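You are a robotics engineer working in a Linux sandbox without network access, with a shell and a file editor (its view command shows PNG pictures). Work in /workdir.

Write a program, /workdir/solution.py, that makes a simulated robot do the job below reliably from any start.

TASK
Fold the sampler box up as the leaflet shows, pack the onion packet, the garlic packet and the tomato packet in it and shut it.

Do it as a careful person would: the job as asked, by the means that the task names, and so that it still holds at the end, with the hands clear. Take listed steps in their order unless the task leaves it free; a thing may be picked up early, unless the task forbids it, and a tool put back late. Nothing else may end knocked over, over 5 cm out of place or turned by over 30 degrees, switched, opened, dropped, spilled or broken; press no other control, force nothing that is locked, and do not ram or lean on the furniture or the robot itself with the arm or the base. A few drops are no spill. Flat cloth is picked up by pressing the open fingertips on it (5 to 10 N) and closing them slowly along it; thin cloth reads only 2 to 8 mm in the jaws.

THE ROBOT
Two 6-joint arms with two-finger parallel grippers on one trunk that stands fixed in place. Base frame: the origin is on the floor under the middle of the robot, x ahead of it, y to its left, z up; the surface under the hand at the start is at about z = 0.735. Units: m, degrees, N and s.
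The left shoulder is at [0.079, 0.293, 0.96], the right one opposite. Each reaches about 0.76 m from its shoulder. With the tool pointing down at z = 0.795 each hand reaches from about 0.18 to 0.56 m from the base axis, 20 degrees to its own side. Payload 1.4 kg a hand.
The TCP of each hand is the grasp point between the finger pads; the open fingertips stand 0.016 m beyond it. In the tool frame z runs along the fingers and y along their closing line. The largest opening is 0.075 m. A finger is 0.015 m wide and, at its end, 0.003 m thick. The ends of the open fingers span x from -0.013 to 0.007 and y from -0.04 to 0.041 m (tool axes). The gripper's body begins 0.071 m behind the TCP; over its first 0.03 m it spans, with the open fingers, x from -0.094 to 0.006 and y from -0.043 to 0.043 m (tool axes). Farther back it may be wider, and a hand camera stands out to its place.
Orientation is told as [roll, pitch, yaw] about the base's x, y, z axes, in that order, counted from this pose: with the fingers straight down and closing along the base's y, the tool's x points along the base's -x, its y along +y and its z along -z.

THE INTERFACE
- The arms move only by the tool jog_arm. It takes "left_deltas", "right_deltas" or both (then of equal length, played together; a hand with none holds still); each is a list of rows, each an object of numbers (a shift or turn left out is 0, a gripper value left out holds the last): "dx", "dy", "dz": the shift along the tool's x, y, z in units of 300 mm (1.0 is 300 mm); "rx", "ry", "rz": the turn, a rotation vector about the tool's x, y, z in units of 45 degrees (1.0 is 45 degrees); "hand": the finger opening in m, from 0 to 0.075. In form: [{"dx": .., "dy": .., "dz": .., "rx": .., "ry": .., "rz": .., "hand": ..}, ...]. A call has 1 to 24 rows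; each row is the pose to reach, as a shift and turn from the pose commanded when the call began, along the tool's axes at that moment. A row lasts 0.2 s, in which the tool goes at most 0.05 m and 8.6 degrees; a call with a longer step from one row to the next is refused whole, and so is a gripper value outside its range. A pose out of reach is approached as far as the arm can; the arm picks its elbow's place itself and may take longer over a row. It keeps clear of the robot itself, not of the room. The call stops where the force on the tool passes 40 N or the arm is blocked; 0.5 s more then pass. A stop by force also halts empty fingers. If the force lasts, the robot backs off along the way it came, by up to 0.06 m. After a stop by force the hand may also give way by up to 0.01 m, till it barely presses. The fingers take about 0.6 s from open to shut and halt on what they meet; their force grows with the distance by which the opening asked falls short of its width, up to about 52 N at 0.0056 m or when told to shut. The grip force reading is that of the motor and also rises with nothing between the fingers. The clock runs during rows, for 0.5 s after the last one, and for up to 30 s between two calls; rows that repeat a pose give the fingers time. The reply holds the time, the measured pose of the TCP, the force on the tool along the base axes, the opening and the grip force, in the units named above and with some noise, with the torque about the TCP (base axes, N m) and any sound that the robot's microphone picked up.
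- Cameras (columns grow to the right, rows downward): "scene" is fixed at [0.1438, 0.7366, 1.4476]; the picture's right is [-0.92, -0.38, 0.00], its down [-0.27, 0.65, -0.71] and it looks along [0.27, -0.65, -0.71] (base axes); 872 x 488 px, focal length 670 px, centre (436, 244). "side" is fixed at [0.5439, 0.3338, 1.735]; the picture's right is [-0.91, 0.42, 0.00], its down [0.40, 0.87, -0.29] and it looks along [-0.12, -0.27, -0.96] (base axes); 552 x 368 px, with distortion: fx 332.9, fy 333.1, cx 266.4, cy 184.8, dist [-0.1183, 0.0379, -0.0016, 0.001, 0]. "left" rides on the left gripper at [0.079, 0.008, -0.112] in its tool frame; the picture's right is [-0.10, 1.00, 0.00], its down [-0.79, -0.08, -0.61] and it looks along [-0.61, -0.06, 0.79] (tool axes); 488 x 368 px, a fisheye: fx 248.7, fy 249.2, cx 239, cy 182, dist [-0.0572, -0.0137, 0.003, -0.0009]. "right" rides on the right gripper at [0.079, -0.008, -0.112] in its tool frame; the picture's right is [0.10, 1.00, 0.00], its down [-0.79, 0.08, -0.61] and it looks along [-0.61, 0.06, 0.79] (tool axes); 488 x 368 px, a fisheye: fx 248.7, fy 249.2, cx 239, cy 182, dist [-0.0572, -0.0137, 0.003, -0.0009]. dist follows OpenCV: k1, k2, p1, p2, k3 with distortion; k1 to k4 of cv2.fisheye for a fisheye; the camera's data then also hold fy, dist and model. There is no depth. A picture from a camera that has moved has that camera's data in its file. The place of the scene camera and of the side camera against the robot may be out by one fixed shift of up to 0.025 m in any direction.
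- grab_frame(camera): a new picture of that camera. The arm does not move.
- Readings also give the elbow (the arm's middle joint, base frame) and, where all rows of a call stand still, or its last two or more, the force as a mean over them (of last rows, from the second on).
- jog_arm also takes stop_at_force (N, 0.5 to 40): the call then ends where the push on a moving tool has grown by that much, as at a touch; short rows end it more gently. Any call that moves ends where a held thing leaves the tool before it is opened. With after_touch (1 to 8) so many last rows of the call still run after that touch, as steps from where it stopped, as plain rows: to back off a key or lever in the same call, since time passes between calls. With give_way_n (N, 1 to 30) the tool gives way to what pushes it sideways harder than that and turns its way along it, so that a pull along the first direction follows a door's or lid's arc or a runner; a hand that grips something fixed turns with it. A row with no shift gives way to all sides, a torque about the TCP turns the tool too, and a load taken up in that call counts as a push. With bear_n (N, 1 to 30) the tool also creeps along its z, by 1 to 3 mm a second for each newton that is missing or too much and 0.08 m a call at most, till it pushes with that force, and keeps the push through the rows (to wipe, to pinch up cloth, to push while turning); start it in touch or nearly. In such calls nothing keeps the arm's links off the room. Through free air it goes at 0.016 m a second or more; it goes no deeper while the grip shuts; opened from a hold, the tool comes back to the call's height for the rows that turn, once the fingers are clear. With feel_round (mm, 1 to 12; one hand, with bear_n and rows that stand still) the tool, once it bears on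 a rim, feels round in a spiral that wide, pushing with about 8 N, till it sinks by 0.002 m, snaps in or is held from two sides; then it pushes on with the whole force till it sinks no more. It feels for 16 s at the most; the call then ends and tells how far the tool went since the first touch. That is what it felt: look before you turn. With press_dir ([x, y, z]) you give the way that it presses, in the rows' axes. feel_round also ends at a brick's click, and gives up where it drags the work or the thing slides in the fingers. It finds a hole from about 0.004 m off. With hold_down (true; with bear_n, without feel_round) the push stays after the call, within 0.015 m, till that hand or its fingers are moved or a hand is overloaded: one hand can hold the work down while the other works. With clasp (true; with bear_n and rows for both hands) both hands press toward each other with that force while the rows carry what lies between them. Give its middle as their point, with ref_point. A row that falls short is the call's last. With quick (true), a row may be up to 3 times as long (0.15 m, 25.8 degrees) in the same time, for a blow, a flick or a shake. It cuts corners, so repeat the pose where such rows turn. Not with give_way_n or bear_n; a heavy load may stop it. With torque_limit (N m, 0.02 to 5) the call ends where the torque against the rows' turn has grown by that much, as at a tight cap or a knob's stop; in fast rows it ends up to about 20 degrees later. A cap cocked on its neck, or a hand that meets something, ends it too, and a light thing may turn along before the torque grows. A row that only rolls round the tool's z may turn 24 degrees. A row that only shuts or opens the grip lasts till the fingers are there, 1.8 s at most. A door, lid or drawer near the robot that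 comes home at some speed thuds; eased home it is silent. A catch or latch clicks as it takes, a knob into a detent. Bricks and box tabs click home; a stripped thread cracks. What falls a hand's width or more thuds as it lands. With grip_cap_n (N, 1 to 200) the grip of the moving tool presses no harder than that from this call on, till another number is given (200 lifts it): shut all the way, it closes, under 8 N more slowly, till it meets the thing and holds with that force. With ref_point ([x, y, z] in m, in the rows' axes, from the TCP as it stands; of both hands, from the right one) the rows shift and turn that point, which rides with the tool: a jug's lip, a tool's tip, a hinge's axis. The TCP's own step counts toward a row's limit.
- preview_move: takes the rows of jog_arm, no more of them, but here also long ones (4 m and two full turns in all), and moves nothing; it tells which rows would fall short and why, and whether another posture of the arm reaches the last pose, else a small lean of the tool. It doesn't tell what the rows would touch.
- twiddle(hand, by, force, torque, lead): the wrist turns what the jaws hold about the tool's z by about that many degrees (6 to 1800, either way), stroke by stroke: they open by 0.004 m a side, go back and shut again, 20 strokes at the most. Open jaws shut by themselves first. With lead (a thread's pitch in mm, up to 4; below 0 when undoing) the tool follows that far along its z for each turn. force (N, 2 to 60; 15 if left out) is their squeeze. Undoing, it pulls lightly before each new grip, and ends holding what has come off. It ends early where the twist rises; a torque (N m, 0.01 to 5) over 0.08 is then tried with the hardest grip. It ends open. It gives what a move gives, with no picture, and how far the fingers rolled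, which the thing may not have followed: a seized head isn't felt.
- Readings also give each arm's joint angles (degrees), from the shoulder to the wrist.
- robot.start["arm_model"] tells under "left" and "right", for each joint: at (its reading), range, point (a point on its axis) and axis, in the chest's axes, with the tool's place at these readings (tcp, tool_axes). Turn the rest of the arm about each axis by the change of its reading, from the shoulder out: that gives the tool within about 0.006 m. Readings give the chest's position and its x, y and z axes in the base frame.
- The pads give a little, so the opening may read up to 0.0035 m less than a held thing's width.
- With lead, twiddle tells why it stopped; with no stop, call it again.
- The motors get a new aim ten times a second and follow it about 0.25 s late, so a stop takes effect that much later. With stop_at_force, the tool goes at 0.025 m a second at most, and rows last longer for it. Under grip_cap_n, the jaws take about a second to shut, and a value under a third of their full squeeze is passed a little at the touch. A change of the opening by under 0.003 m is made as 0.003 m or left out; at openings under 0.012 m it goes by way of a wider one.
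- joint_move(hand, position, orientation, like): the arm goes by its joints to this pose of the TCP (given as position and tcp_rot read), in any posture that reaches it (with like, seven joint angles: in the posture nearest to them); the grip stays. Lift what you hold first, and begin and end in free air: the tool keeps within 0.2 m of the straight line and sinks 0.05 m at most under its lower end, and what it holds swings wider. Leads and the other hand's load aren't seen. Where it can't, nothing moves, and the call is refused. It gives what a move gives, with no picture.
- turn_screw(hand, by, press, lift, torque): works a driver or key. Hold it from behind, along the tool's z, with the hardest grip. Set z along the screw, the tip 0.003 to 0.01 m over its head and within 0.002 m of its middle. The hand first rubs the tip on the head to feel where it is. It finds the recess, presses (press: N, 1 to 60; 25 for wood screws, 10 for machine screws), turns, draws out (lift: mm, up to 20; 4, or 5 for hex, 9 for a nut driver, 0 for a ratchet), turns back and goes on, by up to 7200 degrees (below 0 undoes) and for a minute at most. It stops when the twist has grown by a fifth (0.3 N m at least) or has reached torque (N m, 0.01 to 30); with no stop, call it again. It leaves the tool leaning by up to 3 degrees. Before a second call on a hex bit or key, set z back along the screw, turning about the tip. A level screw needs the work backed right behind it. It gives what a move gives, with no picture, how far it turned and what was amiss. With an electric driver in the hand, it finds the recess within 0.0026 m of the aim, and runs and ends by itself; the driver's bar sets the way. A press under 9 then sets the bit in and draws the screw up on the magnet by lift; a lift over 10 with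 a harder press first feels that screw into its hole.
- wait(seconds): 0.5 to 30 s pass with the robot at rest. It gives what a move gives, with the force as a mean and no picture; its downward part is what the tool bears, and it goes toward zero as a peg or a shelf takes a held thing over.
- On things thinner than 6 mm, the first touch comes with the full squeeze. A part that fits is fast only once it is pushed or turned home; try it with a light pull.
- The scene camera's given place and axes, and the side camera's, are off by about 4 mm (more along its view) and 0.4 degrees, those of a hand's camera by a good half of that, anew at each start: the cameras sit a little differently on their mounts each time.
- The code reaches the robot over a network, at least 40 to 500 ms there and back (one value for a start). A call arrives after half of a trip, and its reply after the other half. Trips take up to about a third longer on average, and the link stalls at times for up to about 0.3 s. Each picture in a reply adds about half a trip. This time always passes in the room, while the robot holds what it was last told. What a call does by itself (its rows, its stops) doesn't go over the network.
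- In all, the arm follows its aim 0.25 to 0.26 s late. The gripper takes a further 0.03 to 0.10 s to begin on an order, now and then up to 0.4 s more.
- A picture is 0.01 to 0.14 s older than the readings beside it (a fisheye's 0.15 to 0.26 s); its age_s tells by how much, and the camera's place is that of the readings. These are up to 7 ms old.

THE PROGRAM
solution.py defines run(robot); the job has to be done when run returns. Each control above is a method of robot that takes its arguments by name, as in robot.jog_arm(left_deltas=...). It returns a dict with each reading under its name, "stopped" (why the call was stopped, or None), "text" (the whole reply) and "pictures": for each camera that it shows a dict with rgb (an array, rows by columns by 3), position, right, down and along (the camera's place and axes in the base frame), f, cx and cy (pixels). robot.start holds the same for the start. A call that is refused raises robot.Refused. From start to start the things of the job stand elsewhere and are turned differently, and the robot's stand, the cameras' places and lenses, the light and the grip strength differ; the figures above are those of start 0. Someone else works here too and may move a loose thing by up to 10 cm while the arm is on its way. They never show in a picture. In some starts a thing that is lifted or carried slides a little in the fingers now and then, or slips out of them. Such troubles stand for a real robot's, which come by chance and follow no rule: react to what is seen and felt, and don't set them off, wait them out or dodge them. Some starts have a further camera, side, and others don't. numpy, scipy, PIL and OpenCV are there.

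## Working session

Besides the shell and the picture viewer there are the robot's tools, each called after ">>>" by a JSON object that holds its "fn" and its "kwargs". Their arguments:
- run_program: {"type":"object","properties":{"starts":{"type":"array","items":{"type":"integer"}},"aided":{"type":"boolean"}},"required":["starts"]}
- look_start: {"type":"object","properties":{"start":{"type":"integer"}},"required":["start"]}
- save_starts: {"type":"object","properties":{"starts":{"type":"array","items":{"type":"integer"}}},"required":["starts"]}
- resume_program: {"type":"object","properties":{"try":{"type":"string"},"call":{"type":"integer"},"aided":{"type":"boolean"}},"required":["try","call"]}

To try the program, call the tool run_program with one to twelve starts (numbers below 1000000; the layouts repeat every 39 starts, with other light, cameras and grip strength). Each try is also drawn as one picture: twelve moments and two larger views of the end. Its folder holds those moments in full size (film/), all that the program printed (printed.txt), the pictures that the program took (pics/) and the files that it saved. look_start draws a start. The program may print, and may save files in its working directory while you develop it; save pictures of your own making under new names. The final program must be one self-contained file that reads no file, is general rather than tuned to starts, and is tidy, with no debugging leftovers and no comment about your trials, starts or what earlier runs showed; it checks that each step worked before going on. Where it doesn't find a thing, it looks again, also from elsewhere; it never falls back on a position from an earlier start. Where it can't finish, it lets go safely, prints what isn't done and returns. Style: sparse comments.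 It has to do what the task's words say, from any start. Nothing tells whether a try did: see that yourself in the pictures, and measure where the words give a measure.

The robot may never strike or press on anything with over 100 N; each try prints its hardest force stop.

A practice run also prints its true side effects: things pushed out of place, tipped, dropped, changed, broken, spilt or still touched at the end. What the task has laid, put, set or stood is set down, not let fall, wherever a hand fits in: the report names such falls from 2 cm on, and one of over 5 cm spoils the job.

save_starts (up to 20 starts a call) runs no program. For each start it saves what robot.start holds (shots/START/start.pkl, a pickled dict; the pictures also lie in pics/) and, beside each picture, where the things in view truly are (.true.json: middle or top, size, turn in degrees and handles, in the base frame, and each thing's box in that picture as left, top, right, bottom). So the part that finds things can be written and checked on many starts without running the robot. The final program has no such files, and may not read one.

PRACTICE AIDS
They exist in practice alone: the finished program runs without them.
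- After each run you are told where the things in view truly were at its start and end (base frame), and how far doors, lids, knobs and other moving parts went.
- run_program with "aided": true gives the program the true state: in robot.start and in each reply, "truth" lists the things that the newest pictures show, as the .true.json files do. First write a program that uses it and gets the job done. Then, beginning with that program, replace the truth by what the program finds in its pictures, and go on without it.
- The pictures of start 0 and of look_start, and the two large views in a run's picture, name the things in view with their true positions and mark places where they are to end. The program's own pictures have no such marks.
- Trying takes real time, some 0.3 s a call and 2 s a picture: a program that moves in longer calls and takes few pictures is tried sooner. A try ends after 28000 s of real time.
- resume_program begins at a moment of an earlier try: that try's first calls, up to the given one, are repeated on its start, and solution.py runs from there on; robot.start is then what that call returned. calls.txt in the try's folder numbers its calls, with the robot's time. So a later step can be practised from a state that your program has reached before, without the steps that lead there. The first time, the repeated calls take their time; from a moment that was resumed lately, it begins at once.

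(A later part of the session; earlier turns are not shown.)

```bash
cd /workdir/dev; cat d_moves.py
```

```text
# ---------------------------------------------------------------- strokes
# A stroke is a list of Legs. It is laid out for a box at the origin, and begins and ends in free air.

class Leg(list):
    """Ways that are run in one go. `rest`: seconds to stay after them; `finds`: the range in which the opening must
    then lie; `unless`: the range of openings at which they are left out; `firm`: press harder, by up to that many
    newtons, until the hand is down."""

    def __init__(self, ways, rest=0, finds=None, unless=None, firm=0, **options):
        super().__init__(ways)
        self.rest, self.finds, self.unless, self.firm, self.options = rest, finds, unless, firm, options


def leaning(frame, yaw, out=0, side=0):
    """Tool axes for fingers that point down a frame's z, with the hand leaning toward its y and its x."""
    turn = np.radians(yaw)
    return frame[:3, :3] @ axes([-np.tan(np.radians(side)), -np.tan(np.radians(out)), -1], [np.cos(turn), np.sin(turn), 0])


def tipped(R, point, local=TIP):
    return pose(R, point - R @ local)


def standing(R, point, jaw=0.0):
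    """Tool pose with the fingertips over a point and the lowest of them at its height."""
    T = tipped(R, point)
    return shifted(T, EZ * (point[2] - carry(T, skin(jaw))[..., 2].min(-1))[..., None])


def touching(R, point, direction, jaw=0.0, finger=0):
    """Tool pose at which a fingertip, or both, coming along a direction meet a point."""
    tips = skin(jaw, finger)[skin(jaw, finger)[:, 2] > 0.01] @ R.T
    weights = np.exp((tips @ direction - (tips @ direction).max()) / 0.0005)
    return pose(R, point - weights @ tips / weights.sum())


def fingertip(jaw, finger):
    return TIP + EY * finger * jaw / 2


class Nip:
    """One fingertip stands on the card behind a crease while the other finger draws the panel up toward it."""

    def __init__(self, box, name, R, spot, stand):
        self.box, self.name, self.R, self.stand = box, name, R, stand
        self.C = box.crease(name)
        self.finger, self.foot = -int(np.sign(R[:, 1] @ self.C[:3, 1])), carry(self.C, [spot, -stand, HALF])

    def way(self, jaw, lean, angle, down, inward=0, lift=0, **more):
        jaw = round(min(jaw, 0.075), 4)
        tip = fingertip(jaw, self.finger)
        T = tipped(rot(self.C[:3, 0], lean) @ self.R, self.foot, tip)
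        T[2, 3] += self.foot[2] - carry(T, skin(jaw, self.finger))[:, 2].min()
        force = -down * EZ - inward * self.C[:3, 1]
        return Way(T, jaw, force, self.box.bent({self.name: angle}), tip, torque=self.C[:3, 0] * lift * jaw, **more)

    def stroke(self, lean, lift, legs):
        angle, last, tip = self.box.angles[self.name], legs[-1][-1], fingertip(0.075, self.finger)
        touch = self.way(0.075, lean, angle, 3, 0, 0.4 * lift, speed=0.015)
        opened = Way(tipped(last.T[:3, :3], carry(last.T, last.at), tip), 0.075, -6 * EZ, last.box, tip)
        return [Leg([touch.free(0.014 * EZ)], speed=0.1), Leg([touch, self.way(0.075, lean, angle, 14, 0, 1.5 * lift)], speed=0.08), *legs,
                Leg([opened, touch.but(torque=0, speed=None), touch.free(0.014 * EZ)], speed=0.1, turn=50, squeeze=200)]


def break_crease(box, name, R, spot):
    """A lying panel is caught by its edge, and rises as the hand leans over."""
    depth, long = PANELS[name].depth, name in ('lid flap', 'inner wall')
    nip, ways = Nip(box, name, R, spot, 0.066 - depth), []
    catch = [nip.way(0.066, -2.6, 0, 14, 2, -5, order=0.057), nip.way(0.066, -2.6, 0, 22, 5, -4, order=0.054)]
    for angle, share in ((5, 0.6), (15, 1), (25, 0.8), (35, 0.3), (43, 0.1)):
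        x, z = nip.stand + depth * np.cos(np.radians(angle)), depth * np.sin(np.radians(angle)) - 2 * HALF
        ways.append(nip.way(np.hypot(x, z), np.degrees(np.arctan2(z, x)), angle, 21 - angle / 12, 5, share * (7 if long else 4.5), order=0.054))
    return nip.stroke(-2.3, -3.3, [Leg(catch, squeeze=15 if long else 12, closing=0.015), Leg(ways, turn=18)])


def fold_over(box, name, R, spot, top, lean=0.66):
    """The pad gets behind a raised panel, and the closing jaws lay it over unless its edge would jam on the pad."""
    depth, rest, long = PANELS[name].depth, np.radians(box.angles[name]), name in ('lid flap', 'inner wall')
    first = np.interp(box.angles[name], [35, 80], [-0.04, 0.25])
    stand = min(0.05, (0.069 - depth * np.cos(rest - first)) / np.cos(first))
    last = np.arcsin(min(lean, 0.62 * depth / stand))
    nip, grasp, ways = Nip(box, name, R, spot, stand), depth * np.sin(rest - first) - stand * np.sin(first), []
    for lean in np.linspace(first, last, 5):
        across = np.arcsin(min(0.9, (grasp + stand * np.sin(lean)) / depth))
        jaw = stand * np.cos(lean) + depth * np.cos(across)
        ways.append(nip.way(jaw, np.degrees(lean), np.degrees(lean + across), 18, 2.5, 1, order=jaw - 0.006))
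    legs = [Leg(ways, speed=0.05, turn=20, squeeze=11 if long else 8, closing=0.03)]
    if across > 0.93:
        angle = np.radians(top)
        jaw = (HALF + stand * np.sin(angle) + 0.0035 * np.cos(angle)) / np.sin(angle - last) - 0.001
        final = nip.way(jaw, np.degrees(last), top, 17, 2.5) if stand > 0.8 * depth else ways[-1].but(order=jaw)
        legs.append(Leg([final], rest=3, squeeze=16 if long else 12, closing=0.03))
    return nip.stroke(np.degrees(first), -1.0 * (first < 0), legs)


def nips(stroke, box, name, *more):
    C = box.crease(name)
    return [((side / 40) ** 2 + abs(spot) * 3, stroke(box, name, leaning(C, yaw, 0, side), spot, *more))
            for yaw in (0, 180) for side in (0, -12, 12, -24, 24) for spot in ((0,) if 'wing' in name else (0, -0.025, 0.025))]


def grasp(box, name, point, tilt, flip):
    """Tool pose that has a panel between the pads at a point of the blank, the fingers tilted off the panel's way down."""
    panel = PANELS[name]
    down = -(PANELS[panel.parent] if 'ear' in name else panel).out
    along = rot(EZ, tilt) @ down
    return box.frames[name] @ pose(axes(along, flip * np.cross(EZ, along)), mm(*point, 0))


def leading(ways, jaws, squeeze, back=(), **options):
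    """Take a panel at the first Way, lead it through the others and then through `back`, and let go."""
    def gripping(ways):
        return [way.but(jaw=0.003, order=0) for way in ways]
    first, last = ways[0].free().but(jaw=jaws[0]), [*ways, *back][-1].free().but(jaw=jaws[1])
    return [Leg([first.free(0.04 * EZ)], speed=0.1), Leg([first]), Leg(gripping([first]), 1, (0.001, 0.014), squeeze=squeeze),
            Leg(gripping(ways[1:]), 1 if back else 0, **options), *([Leg(gripping(back))] if back else []),
            Leg([last, last, last.free(0.035 * EZ)], speed=0.1, squeeze=200)]


def twist_ear(box, name, radius, tilts, flip, top):
    side, s, f = PANELS[name].parent, np.sign(PANELS[name].hinge[0]), PANELS[name].out[1]
    ways, states = [], np.linspace((87, box.angles[name], tilts[0]), (87, top, tilts[1]), 9)
    states[0, 0] = max(box.angles[side], 76)
    for lean, angle, tilt in states:
        bent = box.bent({side: lean, name: angle})
        ways.append(Way(grasp(bent, name, (s * 129, f * (65.7 + radius)), s * f * tilt, flip), box=bent))
    ways[0].box = box
    return leading(ways, (0.036, 0.022), 15, [w for w in ways[::-1] if w.box.angles[name] > 0.6 * top - 5])


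def push_ear(box, name, R, top):
    """Closed fingers lead an ear round its crease, and back again until it is at rest."""
    side, s, f = PANELS[name].parent, np.sign(PANELS[name].hinge[0]), PANELS[name].out[1]
    finger = (skin(0) - TIP) @ R.T
    finger = finger[finger[:, 2] < 0.024]
    middle = finger[finger[:, 2] > 0.018].mean(0) * [1, 1, 0]

    def way(angle, off=0.0):
        bent = box.bent({side: np.interp(angle, [0, 60, 120], [max(box.angles[side], 80), 88, 87]), name: angle})
        F = bent.frames[name]
        point, n = carry(F, mm(s * 130, f * 101, -1.5)), unit(-F[:3, 2] * [1, 1, 0])
        point[2] = TABLE + 0.024
        return Way(tipped(R, point - middle + n * (off - ((finger - middle) @ n).min())), box=bent)
    rest = box.angles[name]
    start, end = way(rest, 0.012), way(0.6 * top - 5, 0.008)
    return [Leg([start.free(0.035 * EZ)], speed=0.1), Leg([start]), Leg([way(a) for a in np.linspace(rest, top, 9)], 1, speed=0.05),
            Leg([way(a) for a in np.linspace(top, 0.6 * top - 5, 4)[1:-1]] + [end, end.free(0.035 * EZ)], speed=0.08)]


def lift_front(box, spot, tilt, flip, upright):
    """The raised inner wall is gripped and carried along until the front wall stands."""
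    def way(front, slope, push):
        bent = box.bent({'front wall': front, 'wall top': slope - front, 'inner wall': 0})
        T, F = grasp(bent, 'inner wall', (spot, -155), tilt, flip), bent.frames['front wall']
        return Way(T, force=F[:3, 2] * push, box=bent, at=carry(inv(T) @ F, mm(spot, -116, 0)))
    start = box.angles['front wall']
    ways = [way(front, np.interp(front, [start, start + 20], [max(box.slope('inner wall'), 70), upright]), 5 * (front > start))
            for front in np.linspace(start, 90, 8)]
    return leading(ways, (0.04, 0.035), 25, [way(50, upright - 15, 0)], speed=0.05)


def roll_front(box, spot, side, yaw):
    """One finger pushes the inner wall up, over and down; then the jaws close on both walls.
    Where the inner wall already hangs over, the other finger first pushes the front wall up."""
    C = box.crease('front wall')
    finger = -int(np.sign(leaning(C, yaw)[:, 1] @ C[:3, 1]))

    def way(front, top, inner, radius, lean, jaw=None, inward=0, down=0, off=0, **more):
        bent = box.bent({'front wall': front, 'wall top': top, 'inner wall': inner})
        point = carry(bent.frames['inner wall'], mm(spot, -123 - radius, -1.5 - off))
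        jaw = round(point[1] + 0.0705, 4) if jaw is None else jaw
        R, tip = rot(C[:3, 0], -lean) @ leaning(C, yaw, 0, side), fingertip(jaw, finger)
        return Way(tipped(R, point, tip), jaw, inward * EY - down * EZ, bent, tip, **more)

    def shove(front, lean, jaw):
        bent = box.bent({'front wall': front})
        R, tip = rot(C[:3, 0], -lean) @ leaning(C, yaw, 0, side), fingertip(jaw, -finger)
        return Way(tipped(R, carry(bent.frames['front wall'], mm(spot, -106, -2.5)), tip), jaw, 4 * EY, bent, tip)
    front, top = box.angles['front wall'], box.slope('inner wall') - box.angles['front wall']
    over = [way(89, 92, 10, 32, 5, 0.05, 1, 6), way(89, 95, 22, 32, 3, 0.045, 0, 6), way(89, 95, 36, 32, 0, 0.045, -2, 6)]
    if top < 80:
        start = way(front, top, 0, 32, 20, 0.05, off=24)
        up = [way(front, top, 0, 32, 20, 0.05), way(max(front + 4, 62), top + 8, 2, 32, 18, 0.05, 1), way(80, max(top + 12, 50), 5, 32, 14, 0.05, 1.5, 1),
              way(88, max(top + 14, 62), 6, 32, 10, 0.05, 1.5, 3), way(89, max(top + 16, 75), 9, 32, 7, 0.05, 1.5, 4)]
    else:
        start = shove(front, 30, 0.075).free(-0.018 * EY)
        up = [shove(front, 30, 0.075), shove(max(front, 70), 28, 0.07), shove(89, np.interp(top, [80, 120], [34, 20]), 0.06),
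              way(89, 65, top - 62, 32, np.interp(top, [80, 120], [24, 10]), 0.045, 2, 2)]
        over = [w for w in over if w.box.slope('inner wall') > top + 98] or over[-1:]
    down = [way(89, 96, 52, 32, 0, 0.04, -4, 5), way(89, 96, 60, 33, 0, 0.034, -4, 5)]
    shut = [way(90, 90, 90, radius, 0, order=0) for radius in (32, 37, 42)]
    closed, clear = (0.004, 0.012), way(90, 90, 90, 33, 0, 0.03, off=10)
    lower = [leg for w in shut[1:] for leg in (Leg([w.but(force=-13 * EZ), w], unless=closed, squeeze=7), Leg([w], 1, unless=closed, squeeze=200))]
    return [Leg([start.free(0.04 * EZ)], speed=0.1), Leg([start]), Leg(up, speed=0.04), Leg(over, firm=4, speed=0.04),
            Leg(down, firm=4, speed=0.04), Leg([way(90, 96, 60, 33, 0, None, -1, 1, order=0)], 1, speed=0.03, squeeze=14, closing=0.03),
            Leg(shut[:1], 0.5, speed=0.03, squeeze=28), Leg(shut[:1], 1, squeeze=200), *lower,
            Leg([shut[2].but(force=-26 * EZ)], 1, (0.004, 0.014), squeeze=11), Leg(shut[2:]),
            Leg([clear, clear, clear.free(0.045 * EZ)], speed=0.1, squeeze=200)]


def press(box, R, point, force):
    way = Way(standing(R, point + TABLE * EZ), box=box)
    return [Leg([way.free(0.015 * EZ)], speed=0.1), Leg([way.but(force=-3 * EZ, speed=0.015)]), Leg([way.but(force=-force * EZ)], 0.5),
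            Leg([way, way.free(0.02 * EZ)])]


def lift_lid(box, name, top, tilts, flip):
    """The lid is lifted by a wing, and the back wall with it."""
    s, ways = np.sign(PANELS[name].hinge[0]), []
    for angle, tilt in np.linspace((box.angles['back wall'], tilts[0]), (top, tilts[1]), 10):
        bent = box.bent({'back wall': angle})
        ways.append(Way(grasp(bent, name, (s * 120, 193), s * tilt, flip), force=2 * bent.frames['lid'][:3, 2], box=bent))
    return leading(ways, (0.04, 0.035), 15, [w.free() for w in ways[::-1] if w.box.angles['back wall'] > 0.55 * top - 9])


def behind_lid(box, R, spot, back, lid, push=0.0, off=0.0, jaw=0.0, **more):
    """The foremost finger bears on the lid from behind: on its far edge, and farther down its face as it leans over."""
    bent, finger = box.bent({'back wall': back, 'lid': lid}), -int(np.sign(R[1, 1])) if jaw else 0
    F, P, tip = bent.frames['lid'], skin(jaw, finger) @ R.T, fingertip(jaw, finger)
    if back + lid > 80:
        point = carry(F, mm(spot, np.interp(back + lid, [105, 145] if lid < 40 else [100, 128], [209, 175]), -1.5) - off * EZ)
        return Way(touching(R, point, F[:3, 2], jaw, finger), jaw, push * F[:3, 2], bent, tip, **more)
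    edge = carry(F, mm(spot, 244, -1.5))
    T = tipped(R, edge, tip)
    T[1:3, 3] = edge[1] + off - P[P[:, 2] < P[:, 2].min() + 0.035, 1].min(), max(edge[2] - 0.035, TABLE + 0.01) - P[:, 2].min()
    return Way(T, jaw, -push * EY, bent, tip, **more)


def push_back(box, R, spot):
    """Closed fingers push the lid on until the back wall stands."""
    back, lid = box.angles['back wall'], box.angles['lid']
    start, end = behind_lid(box, R, spot, back, lid, off=0.036), behind_lid(box, R, spot, 42, 5, off=0.025)
    return [Leg([start.free(0.045 * EZ)], speed=0.1), Leg([start]),
            Leg([behind_lid(box, R, spot, b, l, 2) for b, l in np.linspace((back, lid), (90, 16), 8)], 1.5, speed=0.05),
            Leg([behind_lid(box, R, spot, b, 8) for b in (80, 66, 52)] + [end, end.free(0.045 * EZ)])]


def drag(box, R, point, shifts):
    """The card follows a pressing fingertip by about four fifths of its way."""
    first = Way(standing(R, point + TABLE * EZ), box=box)
    ways = [Way(shifted(first.T, d / 0.8), 0, 4 * unit(shifts[-1]) - 13 * EZ, Box(shifted(box.T, d), box.angles)) for d in shifts[1:]]
    return [Leg([first.free(0.015 * EZ)], speed=0.1), Leg([first.but(force=-3 * EZ, speed=0.015), first.but(force=-13 * EZ)]),
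            Leg(ways, speed=0.05), Leg([ways[-1].free(), ways[-1].free(0.02 * EZ)])]


def taking(yaw, tilt, skew=0, side=0):
    """Tool pose on a packet, in axes at the middle of its underside with x across it."""
    return standing(rot(EZ, skew) @ rot(EY, side) @ rot(EX, tilt) @ leaning(np.eye(4), yaw), mm(0, 0, 10 - 0.6 * abs(side)), 0.052)


def lay_packet(box, grip, yaw, slot, stacked):
    """The outer packets go down on the floor; the middle one as far as the fingers can follow it between them."""
    def way(x, z):
        return Way(pose(rot(EY, -slot / 7) @ rot(EZ, yaw), mm(x, 8, 3 + z) + TABLE * EZ) @ grip, 0.052, box=box, order=0)
    entry, depth = 0.85 * slot, 17 if stacked else 1 if abs(slot) > 30 else 5
    loose = way(slot, depth + 2).but(jaw=0.056, order=None)
    return [Leg([way(entry, 58)], speed=0.08), Leg([way(entry, 25)]), Leg([way(slot, max(14, depth)), way(slot, depth)], speed=0.03),
            Leg([loose, loose, loose.free(mm(-slot / 12, 0, 48))], speed=0.04)]


def shut_lid(box, spot, side, yaw):
    """One hand lays the lid over, its other finger behind the back wall, and in the end presses it down.
    The second hand backs the box at first; then it bears on the flap and leads it in behind the front wall."""
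    back, lid, flap = (box.angles[name] for name in ('back wall', 'lid', 'lid flap'))
    leans = [20, 36, 42, 36, 24] if lid < 30 else [45, 58, 49, 34, 24]

    def way(back, lid, push, aid=None, jaw=0.075, off=0.0):
        R = leaning(np.eye(4), yaw, np.interp(back + lid, [100, 130, 140, 160, 180], leans), side)
        way = behind_lid(box.bent({'lid flap': 95} if lid > 65 else {}), R, spot, back, lid, push, off, jaw, aid=aid)
        return way.but(force=way.force - 0.85 * aid[2][1] * EY) if aid else way

    def at(y, z):
        return mm(0, y, z) + TABLE * EZ, EY, np.zeros(3)

    def on_flap(lid, flap, push, off=0.0):
        F = box.bent({'back wall': 88, 'lid': lid, 'lid flap': flap}).frames['lid flap']
        return carry(F, mm(0, 273, -1.5 - off)), F[:3, 2], push * F[:3, 2]

    def holding(*aids):
        return [way(88, 64, 2.5, aid, 0.066) for aid in aids]
    if lid < 30:
        over = [way(b, l, 1.5) for b, l in np.linspace((back, lid), (88, max(lid, 2)), 4)] + [way(88, l, 2.5) for l in (12, 24, 36, 50) if l > lid]
        held = way(88, 64, 3)
    else:
        over = [way(b, l, 1.5) for b, l in np.linspace((back, lid), (max(back, 69), 59), 3)]
        over += [way(b, 58, 0, jaw=0.066).but(force=-5 * EY) for b in (74, 82, 90) if b > back]
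        held = way(88, 64, 3, jaw=0.066)
    start, inside, away = way(back, lid, 0, off=0.024 if lid < 30 else 0.016), on_flap(80, 104, 4), at(-100, 72)
    last = way(90, 90, 0, away)
    return [Leg([start.free(0.05 * EZ)], speed=0.1), Leg([start]), Leg(over, speed=0.05), Leg([held], firm=3, speed=0.04),
            Leg(holding(at(-104, 50), at(-104, 100), on_flap(63, flap, 0, 8)), speed=0.1),
            Leg(holding(on_flap(64, flap, 0.5), on_flap(65, flap + 12, 2), on_flap(66, 92, 3.5), on_flap(67, 108, 4)), firm=5, speed=0.03),
            Leg(holding(on_flap(73, 108, 4), inside), firm=5, speed=0.02),
            Leg([way(88, 72, 2, inside, 0.064), way(88, 80, 7, inside, 0.063)], firm=5, speed=0.03),
            Leg([way(88, 82, 7, at(-68, 58), 0.063), way(88, 86, 7, away), way(88, 92, 9, away)], 1, speed=0.03),
            Leg([last, last.but(T=shifted(last.T, mm(0, 20, 35)))], speed=0.03)]
```

```bash
cd /workdir/dev; cat e_plan.py
```

```text
# ---------------------------------------------------------------- choosing strokes and places

def other(hand):
    return HANDS[1 - HANDS.index(hand)]


HOLD_AXES = [(0.0, leaning(np.eye(4), yaw)) for yaw in range(0, 360, 45)]
HOLD_AXES += [((lean / 75) ** 2, rot(EZ, way) @ leaning(np.eye(4), yaw, lean))
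              for lean in (18, 35) for way in range(0, 360, 45) for yaw in range(0, 360, 45)]


class Holds:
    """Poses at which the second hand may pin the card down with a force, or else stand in the way of the box."""

    def __init__(self, poses, costs, down):
        self.poses, self.costs, self.down = np.array(poses), np.array(costs), down

    def cleared(self, states):
        flat, hand = [n for n in NAMES if all(abs(b.angles.get(m, 0)) < 4 for b in states for m in lineage(n))], balls(0)
        clear = np.min([off_card(box, carry(self.poses, hand[:, :3]), hand[:, 3], flat + ([] if self.down else STANDING)) for box in states], 0)
        tips = carry(self.poses, TIP)
        keep = (clear > 0.003) & ((np.min([PANELS[n].outside(tips) for n in flat], 0) < -0.008) | (not self.down))
        return Holds(self.poses[keep], (self.costs + np.maximum(1 - clear / 0.02, 0) ** 2 / 3)[keep], self.down)

    def beside(self, hold, way):
        """What the second hand does at a Way of the first: it stays, or touches the Way's (point, direction, force)."""
        if way.aid is None:
            return Way(hold, 0, -self.down * EZ - way.force * [0.4, 0.4, 0])
        point, direction, force = way.aid
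        return Way(touching(hold[:3, :3], point + EX * carry(hold, TIP)[0], direction), 0, force)


def pins(xs, ys, down):
    R = np.array([R for _, R in HOLD_AXES])
    return Holds(np.concatenate([standing(R, mm(x, y, 3) + TABLE * EZ) for x in xs for y in ys]),
                 [cost for cost, _ in HOLD_AXES] * len(xs) * len(ys), down)


def backstops():
    poses, costs = [], []
    for x, yaw, lean, side in itertools.product((-25, 0, 25), range(0, 360, 45), (6, 14), (-24, -12, 0, 12, 24)):
        R = leaning(np.eye(4), yaw, -lean, side)
        P = carry(touching(R, np.zeros(3), EY), skin(0))
        if P[P[:, 2] < 0.056, 1].max() < 0.009 and P[(P[:, 2] > 0.015) & (P[:, 2] < 0.025), 1].max() > -0.0025:
            poses.append(touching(rot(EX, 10) @ R, mm(x, -72.5, 36) + TABLE * EZ, EY))
            costs.append((side / 60) ** 2 + abs(x) / 200)
    return Holds(poses, costs, 0)


class Task:
    """Strokes that would each do one step, and the ways in which the other hand may hold the box meanwhile."""

    def __init__(self, touch, strokes, holds=None, hands=HANDS):
        self.name, self.touch, self.hands, self.strokes, costs, keys = touch[0], touch, hands, [], [], []
        for cost, legs in strokes:
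            ways = [way for leg in legs for way in leg]
            clear = min(hand_off_card(w.box, w.T, w.jaw, touch=touch) for w in ways[1::2])
            if clear > 0.002:
                self.strokes.append(legs)
                costs.append(cost + 0.6 * max(1 - clear / 0.012, 0) ** 2)
                work = [way for leg in legs[2:-1] for way in leg]
                far = max(work, key=lambda w: gap(ways[1].T, w.T)[1] / 300 + gap(ways[1].T, w.T)[0])
                keys.append([ways[0].free(0.045 * EZ), ways[-1].free(0.035 * EZ), ways[1], work[len(work) // 4],
                             work[len(work) // 2], far, max(work, key=lambda w: np.linalg.norm(w.force))])
        self.costs, self.rated, self.pairs = np.array(costs), {}, {}
        self.T, self.wrench = (np.array([[getattr(w, k) for w in ways] for ways in keys]) for k in ('T', 'wrench'))
        if keys:
            aided = [w for w in ways if w.aid]
            self.aided = aided and [max(aided, key=lambda w: w.aid[0][2]), max(aided, key=lambda w: w.aid[2][1])]
            self.jaw, self.holds = keys[0][2].jaw, holds and holds.cleared([w.box for w in keys[0][2:6]])

    def pair_costs(self, i):
        """What each hold costs beside one stroke, by the distance between the two hands."""
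        if i not in self.pairs:
            def spheres(T, jaw):
                return np.concatenate([carry(T, balls(jaw)[:, :3]), np.broadcast_to(balls(jaw)[:, 3:], T.shape[:-2] + (20, 1))], -1)
            between = apart(spheres(self.holds.poses, 0), spheres(self.T[i], self.jaw).reshape(-1, 4))
            self.pairs[i] = np.where(between > 0.02, self.holds.costs + np.maximum(1 - between / 0.06, 0) ** 2, np.inf)
        return self.pairs[i]

    def options(self, crew, place, limit=2.5):
        """For the box at a place: (cost, hand, stroke's number, hold) for the best few strokes, cheapest first."""
        G, found = planar(place), []
        for hand in self.hands if self.strokes else ():
            arm, T = crew.arms[hand], G @ self.T
            near = np.flatnonzero(posture(arm, T)[1].min(1) > 4)
            if not len(near):
                continue
            wrench = (self.wrench[near].reshape(-1, 3) @ G[:3, :3].T).reshape(len(near), -1, 6)
            costs, spheres = exerting(arm, T[near], wrench, self.jaw)
            costs = costs.max(1) + self.costs[near] + crew.table.hindrance(T[near], spheres[:, :, 0], self.jaw)
            ranks = [k for k in np.argsort(costs)[:6] if costs[k] < limit]
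            helper, holds = crew.arms[other(hand)], self.holds
            if not holds:
                parked = limb(helper, crew.parks[helper.name], 0.075)[1]
                found += [(costs[k], hand, near[k], None) for k in ranks if apart(spheres[k], parked).min() > 0.02]
            elif ranks and len(holds.poses):
                H = G @ holds.poses
                spare = np.minimum(posture(helper, H)[1], posture(helper, shifted(H, 0.06 * EZ))[1])
                reach = np.where(spare > 4, np.maximum(1 - spare / 25, 0) ** 2, np.inf)
                for k in ranks:
                    rough = reach + self.pair_costs(near[k])
                    few = np.argsort(rough)[:90:2]
                    few = few[rough[few] + costs[k] < min([limit] + [f[0] + 0.3 for f in found])]
                    if not len(few):
                        continue
                    effort, pinning = exerting(helper, H[few], np.r_[-1.15 * holds.down * EZ, 0, 0, 0], 0)
                    between = apart(pinning, np.swapaxes(spheres[k], 0, 1).reshape(2, -1, 4)).min(1)
                    between = np.minimum(between, apart(limb(helper, shifted(H[few], 0.06 * EZ), 0)[1], spheres[k, :2, 0].reshape(-1, 4)))
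                    for way in self.aided:
                        more, aiding = exerting(helper, G @ [holds.beside(holds.poses[j], way).T for j in few], np.r_[G[:3, :3] @ way.aid[2], 0, 0, 0], 0)
                        effort, between = np.maximum(effort, more), np.minimum(between, apart(aiding[:, 0], spheres[k, :, 0].reshape(-1, 4)))
                    total = costs[k] + effort + holds.costs[few] + np.maximum(1 - between / 0.06, 0) ** 2
                    total += crew.table.hindrance(H[few, None], pinning[:, :1], 0) + np.where(between > 0.02, 0, np.inf)
                    found += [(total[j], hand, near[k], holds.poses[few[j]]) for j in np.argsort(total)[:2] if total[j] < limit]
        return sorted(found, key=lambda f: f[0])

    def cost(self, crew, place):
        key = tuple(np.round(place, 3))
        if key not in self.rated:
            self.rated[key] = min([f[0] for f in self.options(crew, place)], default=9)
        return self.rated[key]


class Packing(Task):
    """Laying a packet in the box, which has to stand clear of the hand that fetches it at the pose `take`."""

    def __init__(self, strokes, hand, packet, take):
        super().__init__(['floor', 'left side', 'right side'], strokes, hands=[hand])
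        self.take, self.fetching = take, shifted(packet @ take, np.outer([0, 0.04, 0.08], EZ))

    def options(self, crew, place, limit=2.5):
        spheres = limb(crew.arms[self.hands[0]], self.fetching, 0.075)[1]
        clear = arm_off_card(Box.lying(*place, crew.box.angles), self.fetching, 0.075, spheres).min() > 0.015
        return super().options(crew, place, limit) if clear else []


def nip_task(box, name, top):
    box, touch = box.home, [name, PANELS[name].parent]
    if name == 'inner wall':
        box, touch = box.bent({'wall top': 0, name: box.slope(name) - box.angles['front wall']}), touch + ['front wall']
    if box.angles[name] < 4.5:
        return Task(touch, nips(break_crease, box.bent({name: 0}), name))
    milder = nips(fold_over, box, name, 130, 0.42) if 'side' in name and box.angles[name] < 62 else []
    return Task(touch, nips(fold_over, box, name, top) + [(cost + 0.6, legs) for cost, legs in milder])


def ear_task(box, name, top):
    rest, radius, strokes = box.angles[name], 1000 * PANELS[name].depth - 11, []
    if rest < 30:
        for end, a, b, flip in itertools.product((148, 125, 90) if 'back' in name else (125, 90), (-10, 20), (-10, 12, 30), (1, -1)):
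            cost = (a / 70) ** 2 + (b / 80) ** 2 + abs(a - b) / 200 + max(125 - end, 0) / 60
            strokes.append((cost, twist_ear(box.home, name, radius, (a, b), flip, end)))
    else:
        strokes = [((lean / 45) ** 2, push_ear(box.home, name, rot(EZ, way) @ leaning(np.eye(4), yaw, lean), top))
                   for lean, way in [(0, 0)] + [(18, way) for way in range(0, 360, 90)] for yaw in range(0, 360, 45)]
    return Task([name], strokes, pins((-60, 0, 60), (-140, -95, -35, 35, 95, 150, 215), 14))


def lift_task(box):
    strokes = [((tilt / 60) ** 2 + abs(spot) / 300 + (100 - upright) / 80, lift_front(box.home, spot, tilt, flip, upright))
               for spot, tilt, flip, upright in itertools.product((-40, 0, 40), (-25, 0, 25), (1, -1), (85, 100))]
    return Task(['inner wall', 'wall top'], strokes, pins((-45, 0, 45), (-15, 12), 20))


def roll_task(box):
    strokes = [((side / 40) ** 2 + abs(spot) / 300, roll_front(box.home, spot, side, yaw))
               for spot in (-15, 0, 15) for side in (-15, 0, 15) for yaw in (0, 180)]
    return Task([*FRONT, 'floor'], strokes, pins((-60, -30, 0, 30, 60), (15, 40), 18))


def click_task(box):
    return Task(FRONT, [((lean / 40) ** 2 + (side / 40) ** 2 + abs(x) / 300, press(box.home, leaning(np.eye(4), yaw, lean, side), mm(x, -64.5, 50), 25))
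                        for x, yaw, lean, side in itertools.product((-30, 0, 30), (90, 270), (0, 15, -15), (0, 15, -15))])


def back_task(box):
    holds = pins((-55, -20, 20, 55), (-15, 10, 35), 16)
    if box.slope('lid') > 12:
        return Task(['lid', 'lid flap'], [((lean / 80) ** 2 + (side / 40) ** 2 + abs(x) / 300, push_back(box.home, leaning(np.eye(4), yaw, lean, side), x))
                                          for x, yaw, lean, side in itertools.product((-30, 0, 30), (0, 180, 225, 270, 315), (18, 32), (0, 15, -15))], holds)
    strokes = [((75 - top) / 100 + (top + b - a) / 400, lift_lid(box.home, side + ' lid wing', top, (a, top + b), flip))
               for top, side, a, b, flip in itertools.product((75, 54), SIDES, (-25, -5, 15), (-45, -30, -15), (1, -1)) if top + b > a]
    return Task(['left lid wing', 'right lid wing'], strokes, holds)


def pack_tasks(crew, packet, slot, stacked):
    """For each good grip on a packet, the task of laying it in the box. A packet taken askew turns to fit the jaws."""
    grips, tasks = [], []
    for (hand, arm), yaw, tilt in itertools.product(crew.arms.items(), (90, 270), (0, 14, -14, 28, -28, 40, -40, 48, -48)):
        skews = np.array(list(itertools.product((0, 12, -12, 24, -24), (0, 8, -8))))
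        takes = np.array([taking(yaw, tilt, *skew) for skew in skews])
        T = np.stack([shifted(packet @ takes, z * EZ) for z in (0, 0.08)], 1)
        costs, spheres = exerting(arm, T, np.zeros(6), 0.075)
        costs = costs.max(1) + (tilt / 50) ** 2 + ((skews / [30, 12]) ** 2).sum(1)
        clear = (spheres[:, 0, 0, 9:19] @ [0, 0, 1, -1]).min(1) > packet[2, 3] + 0.008
        costs[~clear | (crew.table.overhead(spheres[:, 0, 0]) < 0)] = np.inf
        grips.append((costs.min(), hand, yaw, tilt, takes[costs.argmin()]))
    for cost, hand, yaw, tilt, take in sorted(grips, key=lambda grip: grip[0]):
        if cost < 4 and sum(task.hands == [hand] for task in tasks) < 4:
            strokes = [(min(cost, 1) / 2, lay_packet(crew.box.home, taking(yaw, tilt), turn, slot, stacked)) for turn in (0, 180)]
            task = Packing(strokes, hand, packet, take)
            tasks += [task] if task.strokes else []
    return tasks


def shut_task(box):
    strokes = [((side / 40) ** 2 + abs(x) / 300, shut_lid(box.home, x, side, yaw))
               for x, yaw, side in itertools.product((-25, 0, 25), (0, 180), (0, 14, -14, 28, -28))]
    return Task(['lid', 'lid flap', 'back wall'], strokes, backstops())


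def handles(box):
    return [side for side in SIDES if box.angles[side + ' side'] > 55]


def slide_task(box, route):
    """Lead the box along a row of places by a raised side; until there is one, drag it under a fingertip."""
    G, strokes = inv(planar(box.place)), []
    for side in handles(box):
        name = side + ' side'
        boxes = [Box(G @ Box.lying(*place).T, {**box.angles, name: max(86, box.angles[name])}) for place in route]
        for y, tilt, flip in itertools.product((-25, 0, 25), (-25, 0, 25), (1, -1)):
            ways = [Way(grasp(b, name, (SIDES[side] * 129, y), tilt, flip), box=b) for b in boxes]
            strokes.append(((tilt / 70) ** 2 + abs(y) / 300, leading(ways, (0.044, 0.04), 25, speed=0.05, turn=20)))
    if strokes:
        return Task(['left side', 'right side'], strokes)
    shifts = (route - route[0])[::2] * [1, 1, 0] @ G[:3, :3].T
    strokes = [(cost + np.hypot(x, y) / 300, drag(box.home, R, mm(x, y, 3), shifts))
               for x, y in ((0, 0), (-60, 0), (60, 0), (0, -95), (0, 95), (0, 170)) for cost, R in HOLD_AXES[:72:3]]
    return Task(['floor', 'front wall', 'back wall', 'lid'], strokes)


PLACES = np.mgrid[0.31:0.54:0.035, -0.1:0.37:0.045, -180:180:18].reshape(3, -1).T
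SHIFTS = np.mgrid[-0.12:0.13:0.03, -0.15:0.16:0.03, 0:1].reshape(3, -1).T


def shift_to(place, targets):
    step = targets - place
    step[..., 2] = wrap(step[..., 2])
    return step


def route_to(table, box, target):
    """Places along which the box gets to a target without meeting anything, or None."""
    share, step = np.linspace(0, 1, 33)[:, None], shift_to(box.place, target)
    bows = np.array([(x, y, turn * step[2]) for x in (0, -0.035, 0.035) for y in (0, 0.04, 0.09, 0.14) for turn in (0, -0.2, 0.2)])
    routes = box.place + share * step + np.sin(np.pi * share) * bows[:, None]
    room = table.clearance(box, routes)
    wanted = np.minimum(0.035, np.minimum(room[0, 0] + 0.1 * share[:, 0], room[0, -1] + 0.1 * share[::-1, 0]))
    lack = np.maximum(wanted - room, 0).max(1)
    best = (lack * 12 + np.hypot(bows[:, 0], bows[:, 1]) + 0.01 * (bows[:, 2] != 0)).argmin()
    return routes[best, ::4] if lack[best] < 0.014 else None


def stations(crew, tasks):
    """Places for the box at which at least one of the tasks goes well, the best for all of them first."""
    places = PLACES if handles(crew.box) else crew.box.place + SHIFTS
    places = places[crew.table.clearance(crew.box, places) > 0.022]
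    step = shift_to(crew.box.place, places)
    effort, found = np.hypot(step[:, 0], step[:, 1]) + (step[:, 2] / 130) ** 2, []
    for i in np.argsort(effort):
        if found and effort[i] > min(found)[0] - 0.45 * len(tasks):
            break
        costs = np.array([task.cost(crew, places[i]) for task in tasks])
        if costs.min() < 1.8:
            found.append((effort[i] + np.minimum(costs, 1.4).sum() + max(costs.min() - 0.7, 0) * 2, i))
    return [places[i] for _, i in sorted(found)]
```

```bash
cd /workdir/dev; cat f_crew.py
```

```text
# ---------------------------------------------------------------- getting about

VIEWS = ((0, 0.2, (0, 0)), (70, 0.13, (5, 15)), (-70, 0.13, (5, -15)), (0, 0.11, (20, 0)))


def facing(arm, point):
    """Axes over a point with y toward the arm's foot and z up."""
    y = unit(np.r_[arm.points[0, :2] - point[:2], 0])
    return pose(np.column_stack([np.cross(y, EZ), y, EZ]), point)


class Crew:
    """Both hands at the table: where things are, and how the arms get about between them."""

    def __init__(self, robot):
        self.rig = Rig(robot)
        self.arms = self.rig.arms
        self.box = self.table = self.laden = None
        self.packets, self.packed, self.extra, self.setbacks = {}, {}, 0.0, 0
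        self.parks = {h: pose(rot(EZ, s * 5) @ DOWN, (0.3, s * 0.33, TABLE + 0.24)) for h, s in zip(HANDS, (1, -1))}

    def room_for(self, hand, T, jaw):
        """Clearances of an arm in free air: from the table, its joints' limits, tall things and the card, and that of its load."""
        spare, spheres = limb(self.arms[hand], T, jaw)
        rooms = [(spheres[..., 9:, :] @ [0, 0, 1, -1]).min(-1) - TABLE - 0.03, (spare - 3) / 800]
        if self.table:
            rooms.append(self.table.overhead(spheres))
        if self.box:
            rooms.append(arm_off_card(self.box, T, jaw, spheres) - 0.008)
        if hand == self.laden:
            rooms.append(off_card(self.box, carry(T, TIP[None]), 0.06))
        return np.stack(rooms, -1)

    def stops(self, hand, start, end):
        """Joint angles at which an arm may halt: the two ends, its park, and each end lifted, swung out and drawn in."""
        arm = self.arms[hand]
        park = posture(arm, self.parks[hand])[0] - arm.offset
        stops = [start, end, park]
        for q in (start, end):
            lifted, spare, _ = posture(arm, shifted(arm.fk(q), 0.07 * EZ))
            stops += [lifted] * int(spare > 3) + [q + np.radians([swing, -14, 0, 6, 0, 0]) for swing in (0, -25)] + [np.r_[q[0], park[1:4], q[4:]]]
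        return np.array(stops[:2] + [np.clip(q, arm.limits[:, 0] + 0.08, arm.limits[:, 1] - 0.08) for q in stops[2:]])

    def route(self, stops, jaws, barred):
        """The shortest clear row of stops for both arms, and how close the arms come on it."""
        @lru_cache(maxsize=None)
        def leg(k, i, j):
            arm = self.arms[HANDS[k]]
            T = arm.fk(np.linspace(stops[k][i], stops[k][j], 20) + arm.offset)
            room = self.room_for(HANDS[k], T, jaws[k])
            return limb(arm, T, jaws[k])[1], (room > np.minimum(0, np.minimum(room[0] * (i < 2), room[-1] * (j < 2))) - 0.002).all()
        left, right = (np.abs(s[:, None] - s).max(-1) for s in stops)
        left, right = left[:, None, :, None], right[None, :, None, :]
        length = np.maximum(left, right) + 0.2 * (left + right)
        least = min(0.03, *(apart(leg(0, i, i)[0][0], leg(1, i, i)[0][0]) for i in (0, 1))) - 0.003
        queue, done = [(0, 0, [(0, 0)], [])], set()
        while queue:
            _, cost, route, gaps = heapq.heappop(queue)
            here = route[-1]
            if here in done:
                continue
            if len(gaps) < len(route) - 1:
                (A, free_a), (B, free_b) = (leg(k, route[-2][k], here[k]) for k in (0, 1))
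                between = apart(A, B)
                if free_a and free_b and between.min() > least and route[-2:] not in barred:
                    cost += 30 * np.maximum(0.07 - between, 0).mean()
                    heapq.heappush(queue, (cost + length[here][1, 1], cost, route, gaps + [between.min()]))
            elif here == (1, 1):
                return route, min(gaps)
            else:
                done.add(here)
                for node, step in np.ndenumerate(length[here] + cost + 0.1):
                    heapq.heappush(queue, (step + length[node][1, 1], step, route + [node], gaps))
        raise Trouble('no clear way for the arms')

    def travel(self, **goals):
        """Bring hands to Ways in free air, round each other and over the card."""
        arms, barred = list(self.arms.values()), []
        if self.box and any(hand_off_card(self.box, way.T, way.jaw) < -0.001 for way in goals.values()):
            raise Trouble('the box is in the way')
        ends = [arm.reaching(goals[h].T, posture(arm, goals[h].T)[0]) if h in goals else arm.q_goal for h, arm in self.arms.items()]
        grips = [goals[h].grip if h in goals and h != self.laden else arm.jaw for h, arm in self.arms.items()]
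        stops = [self.stops(arm.name, arm.q_goal, end) for arm, end in zip(arms, ends)]

        def along(route, k, shares):
            return [stops[k][a[k]] + (stops[k][b[k]] - stops[k][a[k]]) * s for a, b in zip(route, route[1:]) for s in shares(a, b)]

        def allowed(route):
            shares = np.linspace(0, 1, 24 // (len(route) - 1) + 1)[1:]
            return self.rig.allowed(**{arm.name: [Way(arm.fk(q + arm.offset)) for q in along(route, k, lambda a, b: shares)] for k, arm in enumerate(arms)})

        def eased(a, b):
            span = max(np.abs((stops[k][b[k]] - stops[k][a[k]]) * [14, 14, 11, 8.5, 8.5, 8.5]).max() for k in (0, 1))
            s = np.linspace(0, 1, int(span) + 3)[1:]
            return s + 0.6 * s * (1 - s) * (2 * s - 1)
        while True:
            route, closest = self.route(stops, [max(arm.opening, grip) for arm, grip in zip(arms, grips)], barred)
            if closest > 0.08 or allowed(route):
                break
            if len(barred) > 7:
                raise Trouble('no clear way for the arms')
            end = next((n for n in range(2, len(route)) if not allowed(route[:n])), len(route))
            barred.append(route[end - 2:end])
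        for arm in arms:
            arm.lag = LAG.copy()
        self.rig.follow({arm.name: [(q, grips[k], np.zeros(6)) for q in along(route, k, eased)] for k, arm in enumerate(arms)})

    def park(self):
        self.travel(**{h: Way(self.parks[h], 0.075) for h in HANDS})

    def recover(self):
        """Open the hands unless one carries a packet, draw them off whatever they touch, and park them."""
        for h, arm in self.arms.items():
            for step in range(5):
                low = arm.tool[2, 3] < TABLE + 0.13
                with contextlib.suppress(Trouble):
                    if low and step == 0 and 0.0015 < arm.opening < 0.07 and h != self.laden:
                        self.rig.move(0.08, squeeze=200, **{h: [Way(arm.tool, min(arm.opening + 0.02 + 0.05 * (arm.opening > 0.014), 0.075))] * 2})
                    elif low and step:
                        way = Way(arm.tool, arm.jaw)
                        self.rig.move(0.08, **{h: [way.back(0.04) if self.rig.allowed(**{h: [way.back(0.04)]}) else way.free(0.03 * EZ)]})
        for _ in range(3):
            with contextlib.suppress(Trouble):
                self.park()
                break
        for h, arm in self.arms.items():
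            if not arm.synced or gap(arm.tool, self.parks[h])[0] > 0.05:
                with contextlib.suppress(Trouble):
                    self.rig.jump(h, shifted(self.parks[h], 0.01 * EZ))

    # ------------------------------------------------------------ looking

    def viewpoint(self, hand, point, roll=0, height=0.17, lean=(0, 0), avoid=None):
        """A pose in easy reach from which a hand's camera has the point well in its picture."""
        arm = self.arms[hand]
        frame = facing(arm, point)
        options = []
        for back, out, rise in itertools.product(np.arange(0, 0.4, 0.02), (0, 12, 24), (0, 0.05)):
            R = leaning(frame, 90 + roll, lean[0] + out, lean[1])
            options.append((back + out / 300 + 2 * rise, pose(R, point + (height + rise) * EZ + (back + 0.3 * height - 0.03) * frame[:3, 1])))
        T = np.array([T for _, T in options])
        spare, spheres = limb(arm, T, 0.075)
        room = self.room_for(hand, T, 0.075).min(-1)
        score = np.minimum(spare, 12) / 20 - [c for c, _ in options] + 10 * np.minimum(room - 0.01, 0) - (room < 0)
        if avoid is not None:
            score += 20 * np.minimum(apart(spheres, avoid) - 0.07, 0)
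        return Way(T[score.argmax()], 0.075)

    def gaze(self, point, hands=HANDS, **how):
        """Pictures of a point from the hands, which go where they see it; the nearer hand has the first choice."""
        goals, avoid = {h: Way(self.parks[h], 0.075) for h in HANDS}, None
        for h in sorted(hands, key=lambda h: np.linalg.norm(self.arms[h].points[0] - point)):
            if len(hands) == 1:
                avoid = limb(self.arms[other(h)], self.parks[other(h)], 0.075)[1]
            view = self.viewpoint(h, point, avoid=avoid, **how)
            spheres = limb(self.arms[h], view.T, 0.075)[1]
            if avoid is None or apart(spheres, avoid) > 0.06:
                goals[h], avoid = view, spheres
        try:
            self.travel(**goals)
        except Trouble:
            self.recover()
        return [self.rig.picture(h) for h in hands]

    def survey(self):
        """Find the blank, and take from views of it how the arms and cameras truly stand."""
        rig, arms = self.rig, list(self.arms.values())
        for h, arm in self.arms.items():
            rig.jump(h, shifted(arm.tool, 0.01 * EZ))
        near = [rig.picture(h) for h in HANDS]
        self.park()
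        for _ in range(3):
            cams = [rig.picture(c) for c in rig.cameras]
            self.box = locate(near + cams, Box.lying(0.4, 0.1, 0), range(-180, 180, 6), 0.6)
            for h, (roll, height, lean) in itertools.product(HANDS, VIEWS):
                cams += self.gaze(carry(self.box.T, mm(0, 50, 0)), [h], roll=roll, height=height, lean=lean)
            self.box = fit(cams, self.box, reaches=(24, 16, 10, 6, 4, 3, 2, 2), sway=(0.0015, 0.005), arms=arms)
            if min(agreement([cam], self.box) for cam in (cams[0], cams[-1], cams[-5])) > 0.55:
                break
            for arm in arms:
                arm.offset, arm.seat = np.zeros(6), np.eye(4)
            self.park()
            near = [rig.picture(h) for h in HANDS]
        else:
            raise Trouble('the blank is not to be seen')
        rig.places = {c: cam.T for c, cam in zip(rig.cameras, cams)}
        self.packets = {name: find_packet(cams, name, (0.48, -0.15), 0.36, 0.004)[0] for name in PACKETS}
        self.packets = {name: self.seek(name) for name in PACKETS}
        self.table = map_table(cams, self.box, self.packets.values())

    def seek(self, name):
        """Where a packet lies: looked for where it was, then all over the table from several places."""
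        spots = [self.packets[name][:3, 3], self.box.T[:3, 3], *(np.array([0.45, y, TABLE]) for y in (-0.3, -0.1, 0.1, 0.3))]
        for spot, roll in zip(spots * 2, [0] * len(spots) + [60] * len(spots)):
            cams = self.gaze(spot, ['left' if spot[1] > 0.05 else 'right'], roll=roll)
            packet, score = find_packet(cams, name, spot, 0.16)
            if score > 0.45:
                if self.table is None or self.table.at(self.table.tray, packet[:3, 3]):
                    return packet
                return find_packet(cams, name, packet[:3, 3], 0.03, height=TABLE + 0.002)[0]
        raise Trouble('the %s packet is not to be seen' % name)

    def track(self, name):
        """Find a packet, and note how far along the box it lies or else where it is on the table."""
        packet = self.packets[name] = self.seek(name)
        x, y, _ = carry(inv(self.box.T), packet[:3, 3])
        if abs(x) < 0.082 and abs(y - 0.003) < 0.042:
            self.packed[name] = 1000 * x
            del self.packets[name]
        elif self.box.cast(packet[:3, 3] + EZ, packet[None, :3, 3]).min() == np.inf:
            self.table.add(tray_under([packet]))

    def mind_packets(self):
        """Bring the map up to date with the packets that lie outside the box."""
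        if self.packets:
            cams = self.gaze(np.mean([packet[:3, 3] for packet in self.packets.values()], 0), ['right'])
        for name, known in list(self.packets.items()):
            packet, score = find_packet(cams, name, known[:3, 3], 0.03)
            if score < 0.35 or gap(packet, known)[0] > 0.015:
                self.track(name)

    def measure(self, spans):
        """Find the box anew, with the creases that may have moved within their spans."""
        cams = [self.rig.picture(c) for c in HANDS]
        for roll in (0, 50, -50):
            cams += self.gaze(self.box.cloud(list(spans) or ['floor']).mean(0) * [1, 1, 0] + TABLE * EZ, roll=roll)
            cams += [self.rig.picture(c) for c in self.rig.cameras]
            share, box = read_box(cams, self.box, spans)
            if share < 0.75:
                moved = locate(cams[-2 - len(self.rig.cameras):], box, box.place[2] + np.arange(-42, 43, 6), 0.18 + abs(roll) / 300)
                share, box = max((share, box), read_box(cams, moved, spans), key=lambda found: found[0])
            if share > 0.6:
                self.box = box
                return
            cams = []
        raise Trouble('the box is not to be made out')

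    # ------------------------------------------------------------ running strokes

    def approach(self, task):
        """Bring the hands over the start of the best stroke, and aim it by a last look."""
        trusted = False
        for _ in range(8):
            G, options = planar(self.box.place), task.options(self, self.box.place, 4)
            if not options:
                break
            _, hand, i, hold = options[self.setbacks % len(options)]
            helper = Way(self.parks[other(hand)], 0.075) if hold is None else Way(shifted(G @ hold, 0.06 * EZ))
            try:
                self.travel(**{hand: task.strokes[i][0][0].moved(G).free(0.045 * EZ), other(hand): helper})
            except Trouble:
                self.setbacks += 1
                self.recover()
                continue
            share, box = read_box([self.rig.picture(c) for c in (hand, 'scene')], self.box, {})
            if share < 0.6 and not trusted:
                self.measure({})
                trusted = gap(G, planar(self.box.place))[0] < 0.01
                continue
            self.box = box
            distance, angle = gap(G, planar(box.place))
            if distance + angle / 300 > 0.02:
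                continue
            G, paths = planar(box.place), []
            for leg in task.strokes[i]:
                paths.append({hand: [way.moved(G) for way in leg]})
                if hold is not None:
                    paths[-1][other(hand)] = [task.holds.beside(hold, way).moved(G) for way in leg]
            whole = {h: [way for path in paths for way in path[h]] for h in paths[0]}
            if self.rig.allowed(**{h: [ways[0].free(0.012 * EZ), *ways[::len(ways) // 22 + 1], ways[-1].free(0.035 * EZ)] for h, ways in whole.items()}):
                return hand, task.strokes[i], paths
            self.setbacks += 1
        raise Trouble('no way to get at the %s' % task.name)

    def perform(self, task):
        hand, legs, paths = self.approach(task)
        self.rig.move(**legs[0].options, **{h: [ways[0] if h == hand else ways[0].free(0.012 * EZ)] for h, ways in paths[0].items()})
        for h, (way,) in paths[0].items():
            self.arms[h].learn()
            if h != hand:
                self.rig.move(0.08, **{h: [way.but(force=0.2 * way.force, speed=0.015), way]})
        for leg, path in zip(legs[1:], paths[1:]):
            self.run(hand, leg, path)
        self.rig.move(0.12, **{h: [ways[-1].free(z * EZ) for z in ((0.015, 0.035) if h == hand else (0, 0.06))] for h, ways in paths[-1].items()})

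    def run(self, hand, leg, path):
        if leg.unless and leg.unless[0] < self.arms[hand].opening < leg.unless[1]:
            return
        if leg[-1].aid:
            hand = other(hand)
        arm, last = self.arms[hand], path[hand][-1]
        direction = unit(last.force) if leg[-1].aid else -EZ
        self.extra *= bool(leg.firm)
        self.rig.move(**{'speed': 0.06, **leg.options, **path, hand: [w.but(force=w.force + self.extra * direction) for w in path[hand]]})
        for _ in range(4 if leg.firm else 0):
            short = (carry(last.T, last.at) - carry(arm.tool, last.at)) @ direction
            if short < 0.003:
                break
            self.extra = min(self.extra + 190 * short, leg.firm)
            self.rig.move(0.04, **{hand: [last.but(force=last.force + self.extra * direction)]})
        if leg.rest:
            self.rig.rest(leg.rest)
        if leg.finds and not leg.finds[0] < arm.opening < leg.finds[1]:
            raise Trouble('the %s hand missed its grip' % hand)

    def slide(self, target):
        """Bring the box to a place, or a part of the way there; tells whether there was a way."""
        route = route_to(self.table, self.box, target)
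        for count in (9, 7, 5, 3) if route is not None else ():
            task = slide_task(self.box, route[:count])
            if task.options(self, self.box.place):
                self.perform(task)
                self.box = Box.lying(*route[count - 1], self.box.angles)
                self.measure({})
                return count
        return 0

    def prepare(self, tasks):
        """The task that goes best, after the box has been brought to where one goes well."""
        if not tasks:
            raise Trouble('it is out of reach')

        def cost(place):
            return min(task.cost(self, place) for task in tasks)
        for good in (0.9, 1.3, 1.8, 2.5):
            now = cost(self.box.place)
            if now < good:
                break
            targets = [place for place in stations(self, tasks)[:12] if cost(place) < now - 0.15]
            if targets and good == 0.9:
                self.mind_packets()
            if not any(self.slide(place) for place in targets if np.abs(shift_to(self.box.place, place) * [1, 1, 0.003]).max() > 0.012):
                break
        return min(tasks, key=lambda task: task.cost(self, self.box.place))
```

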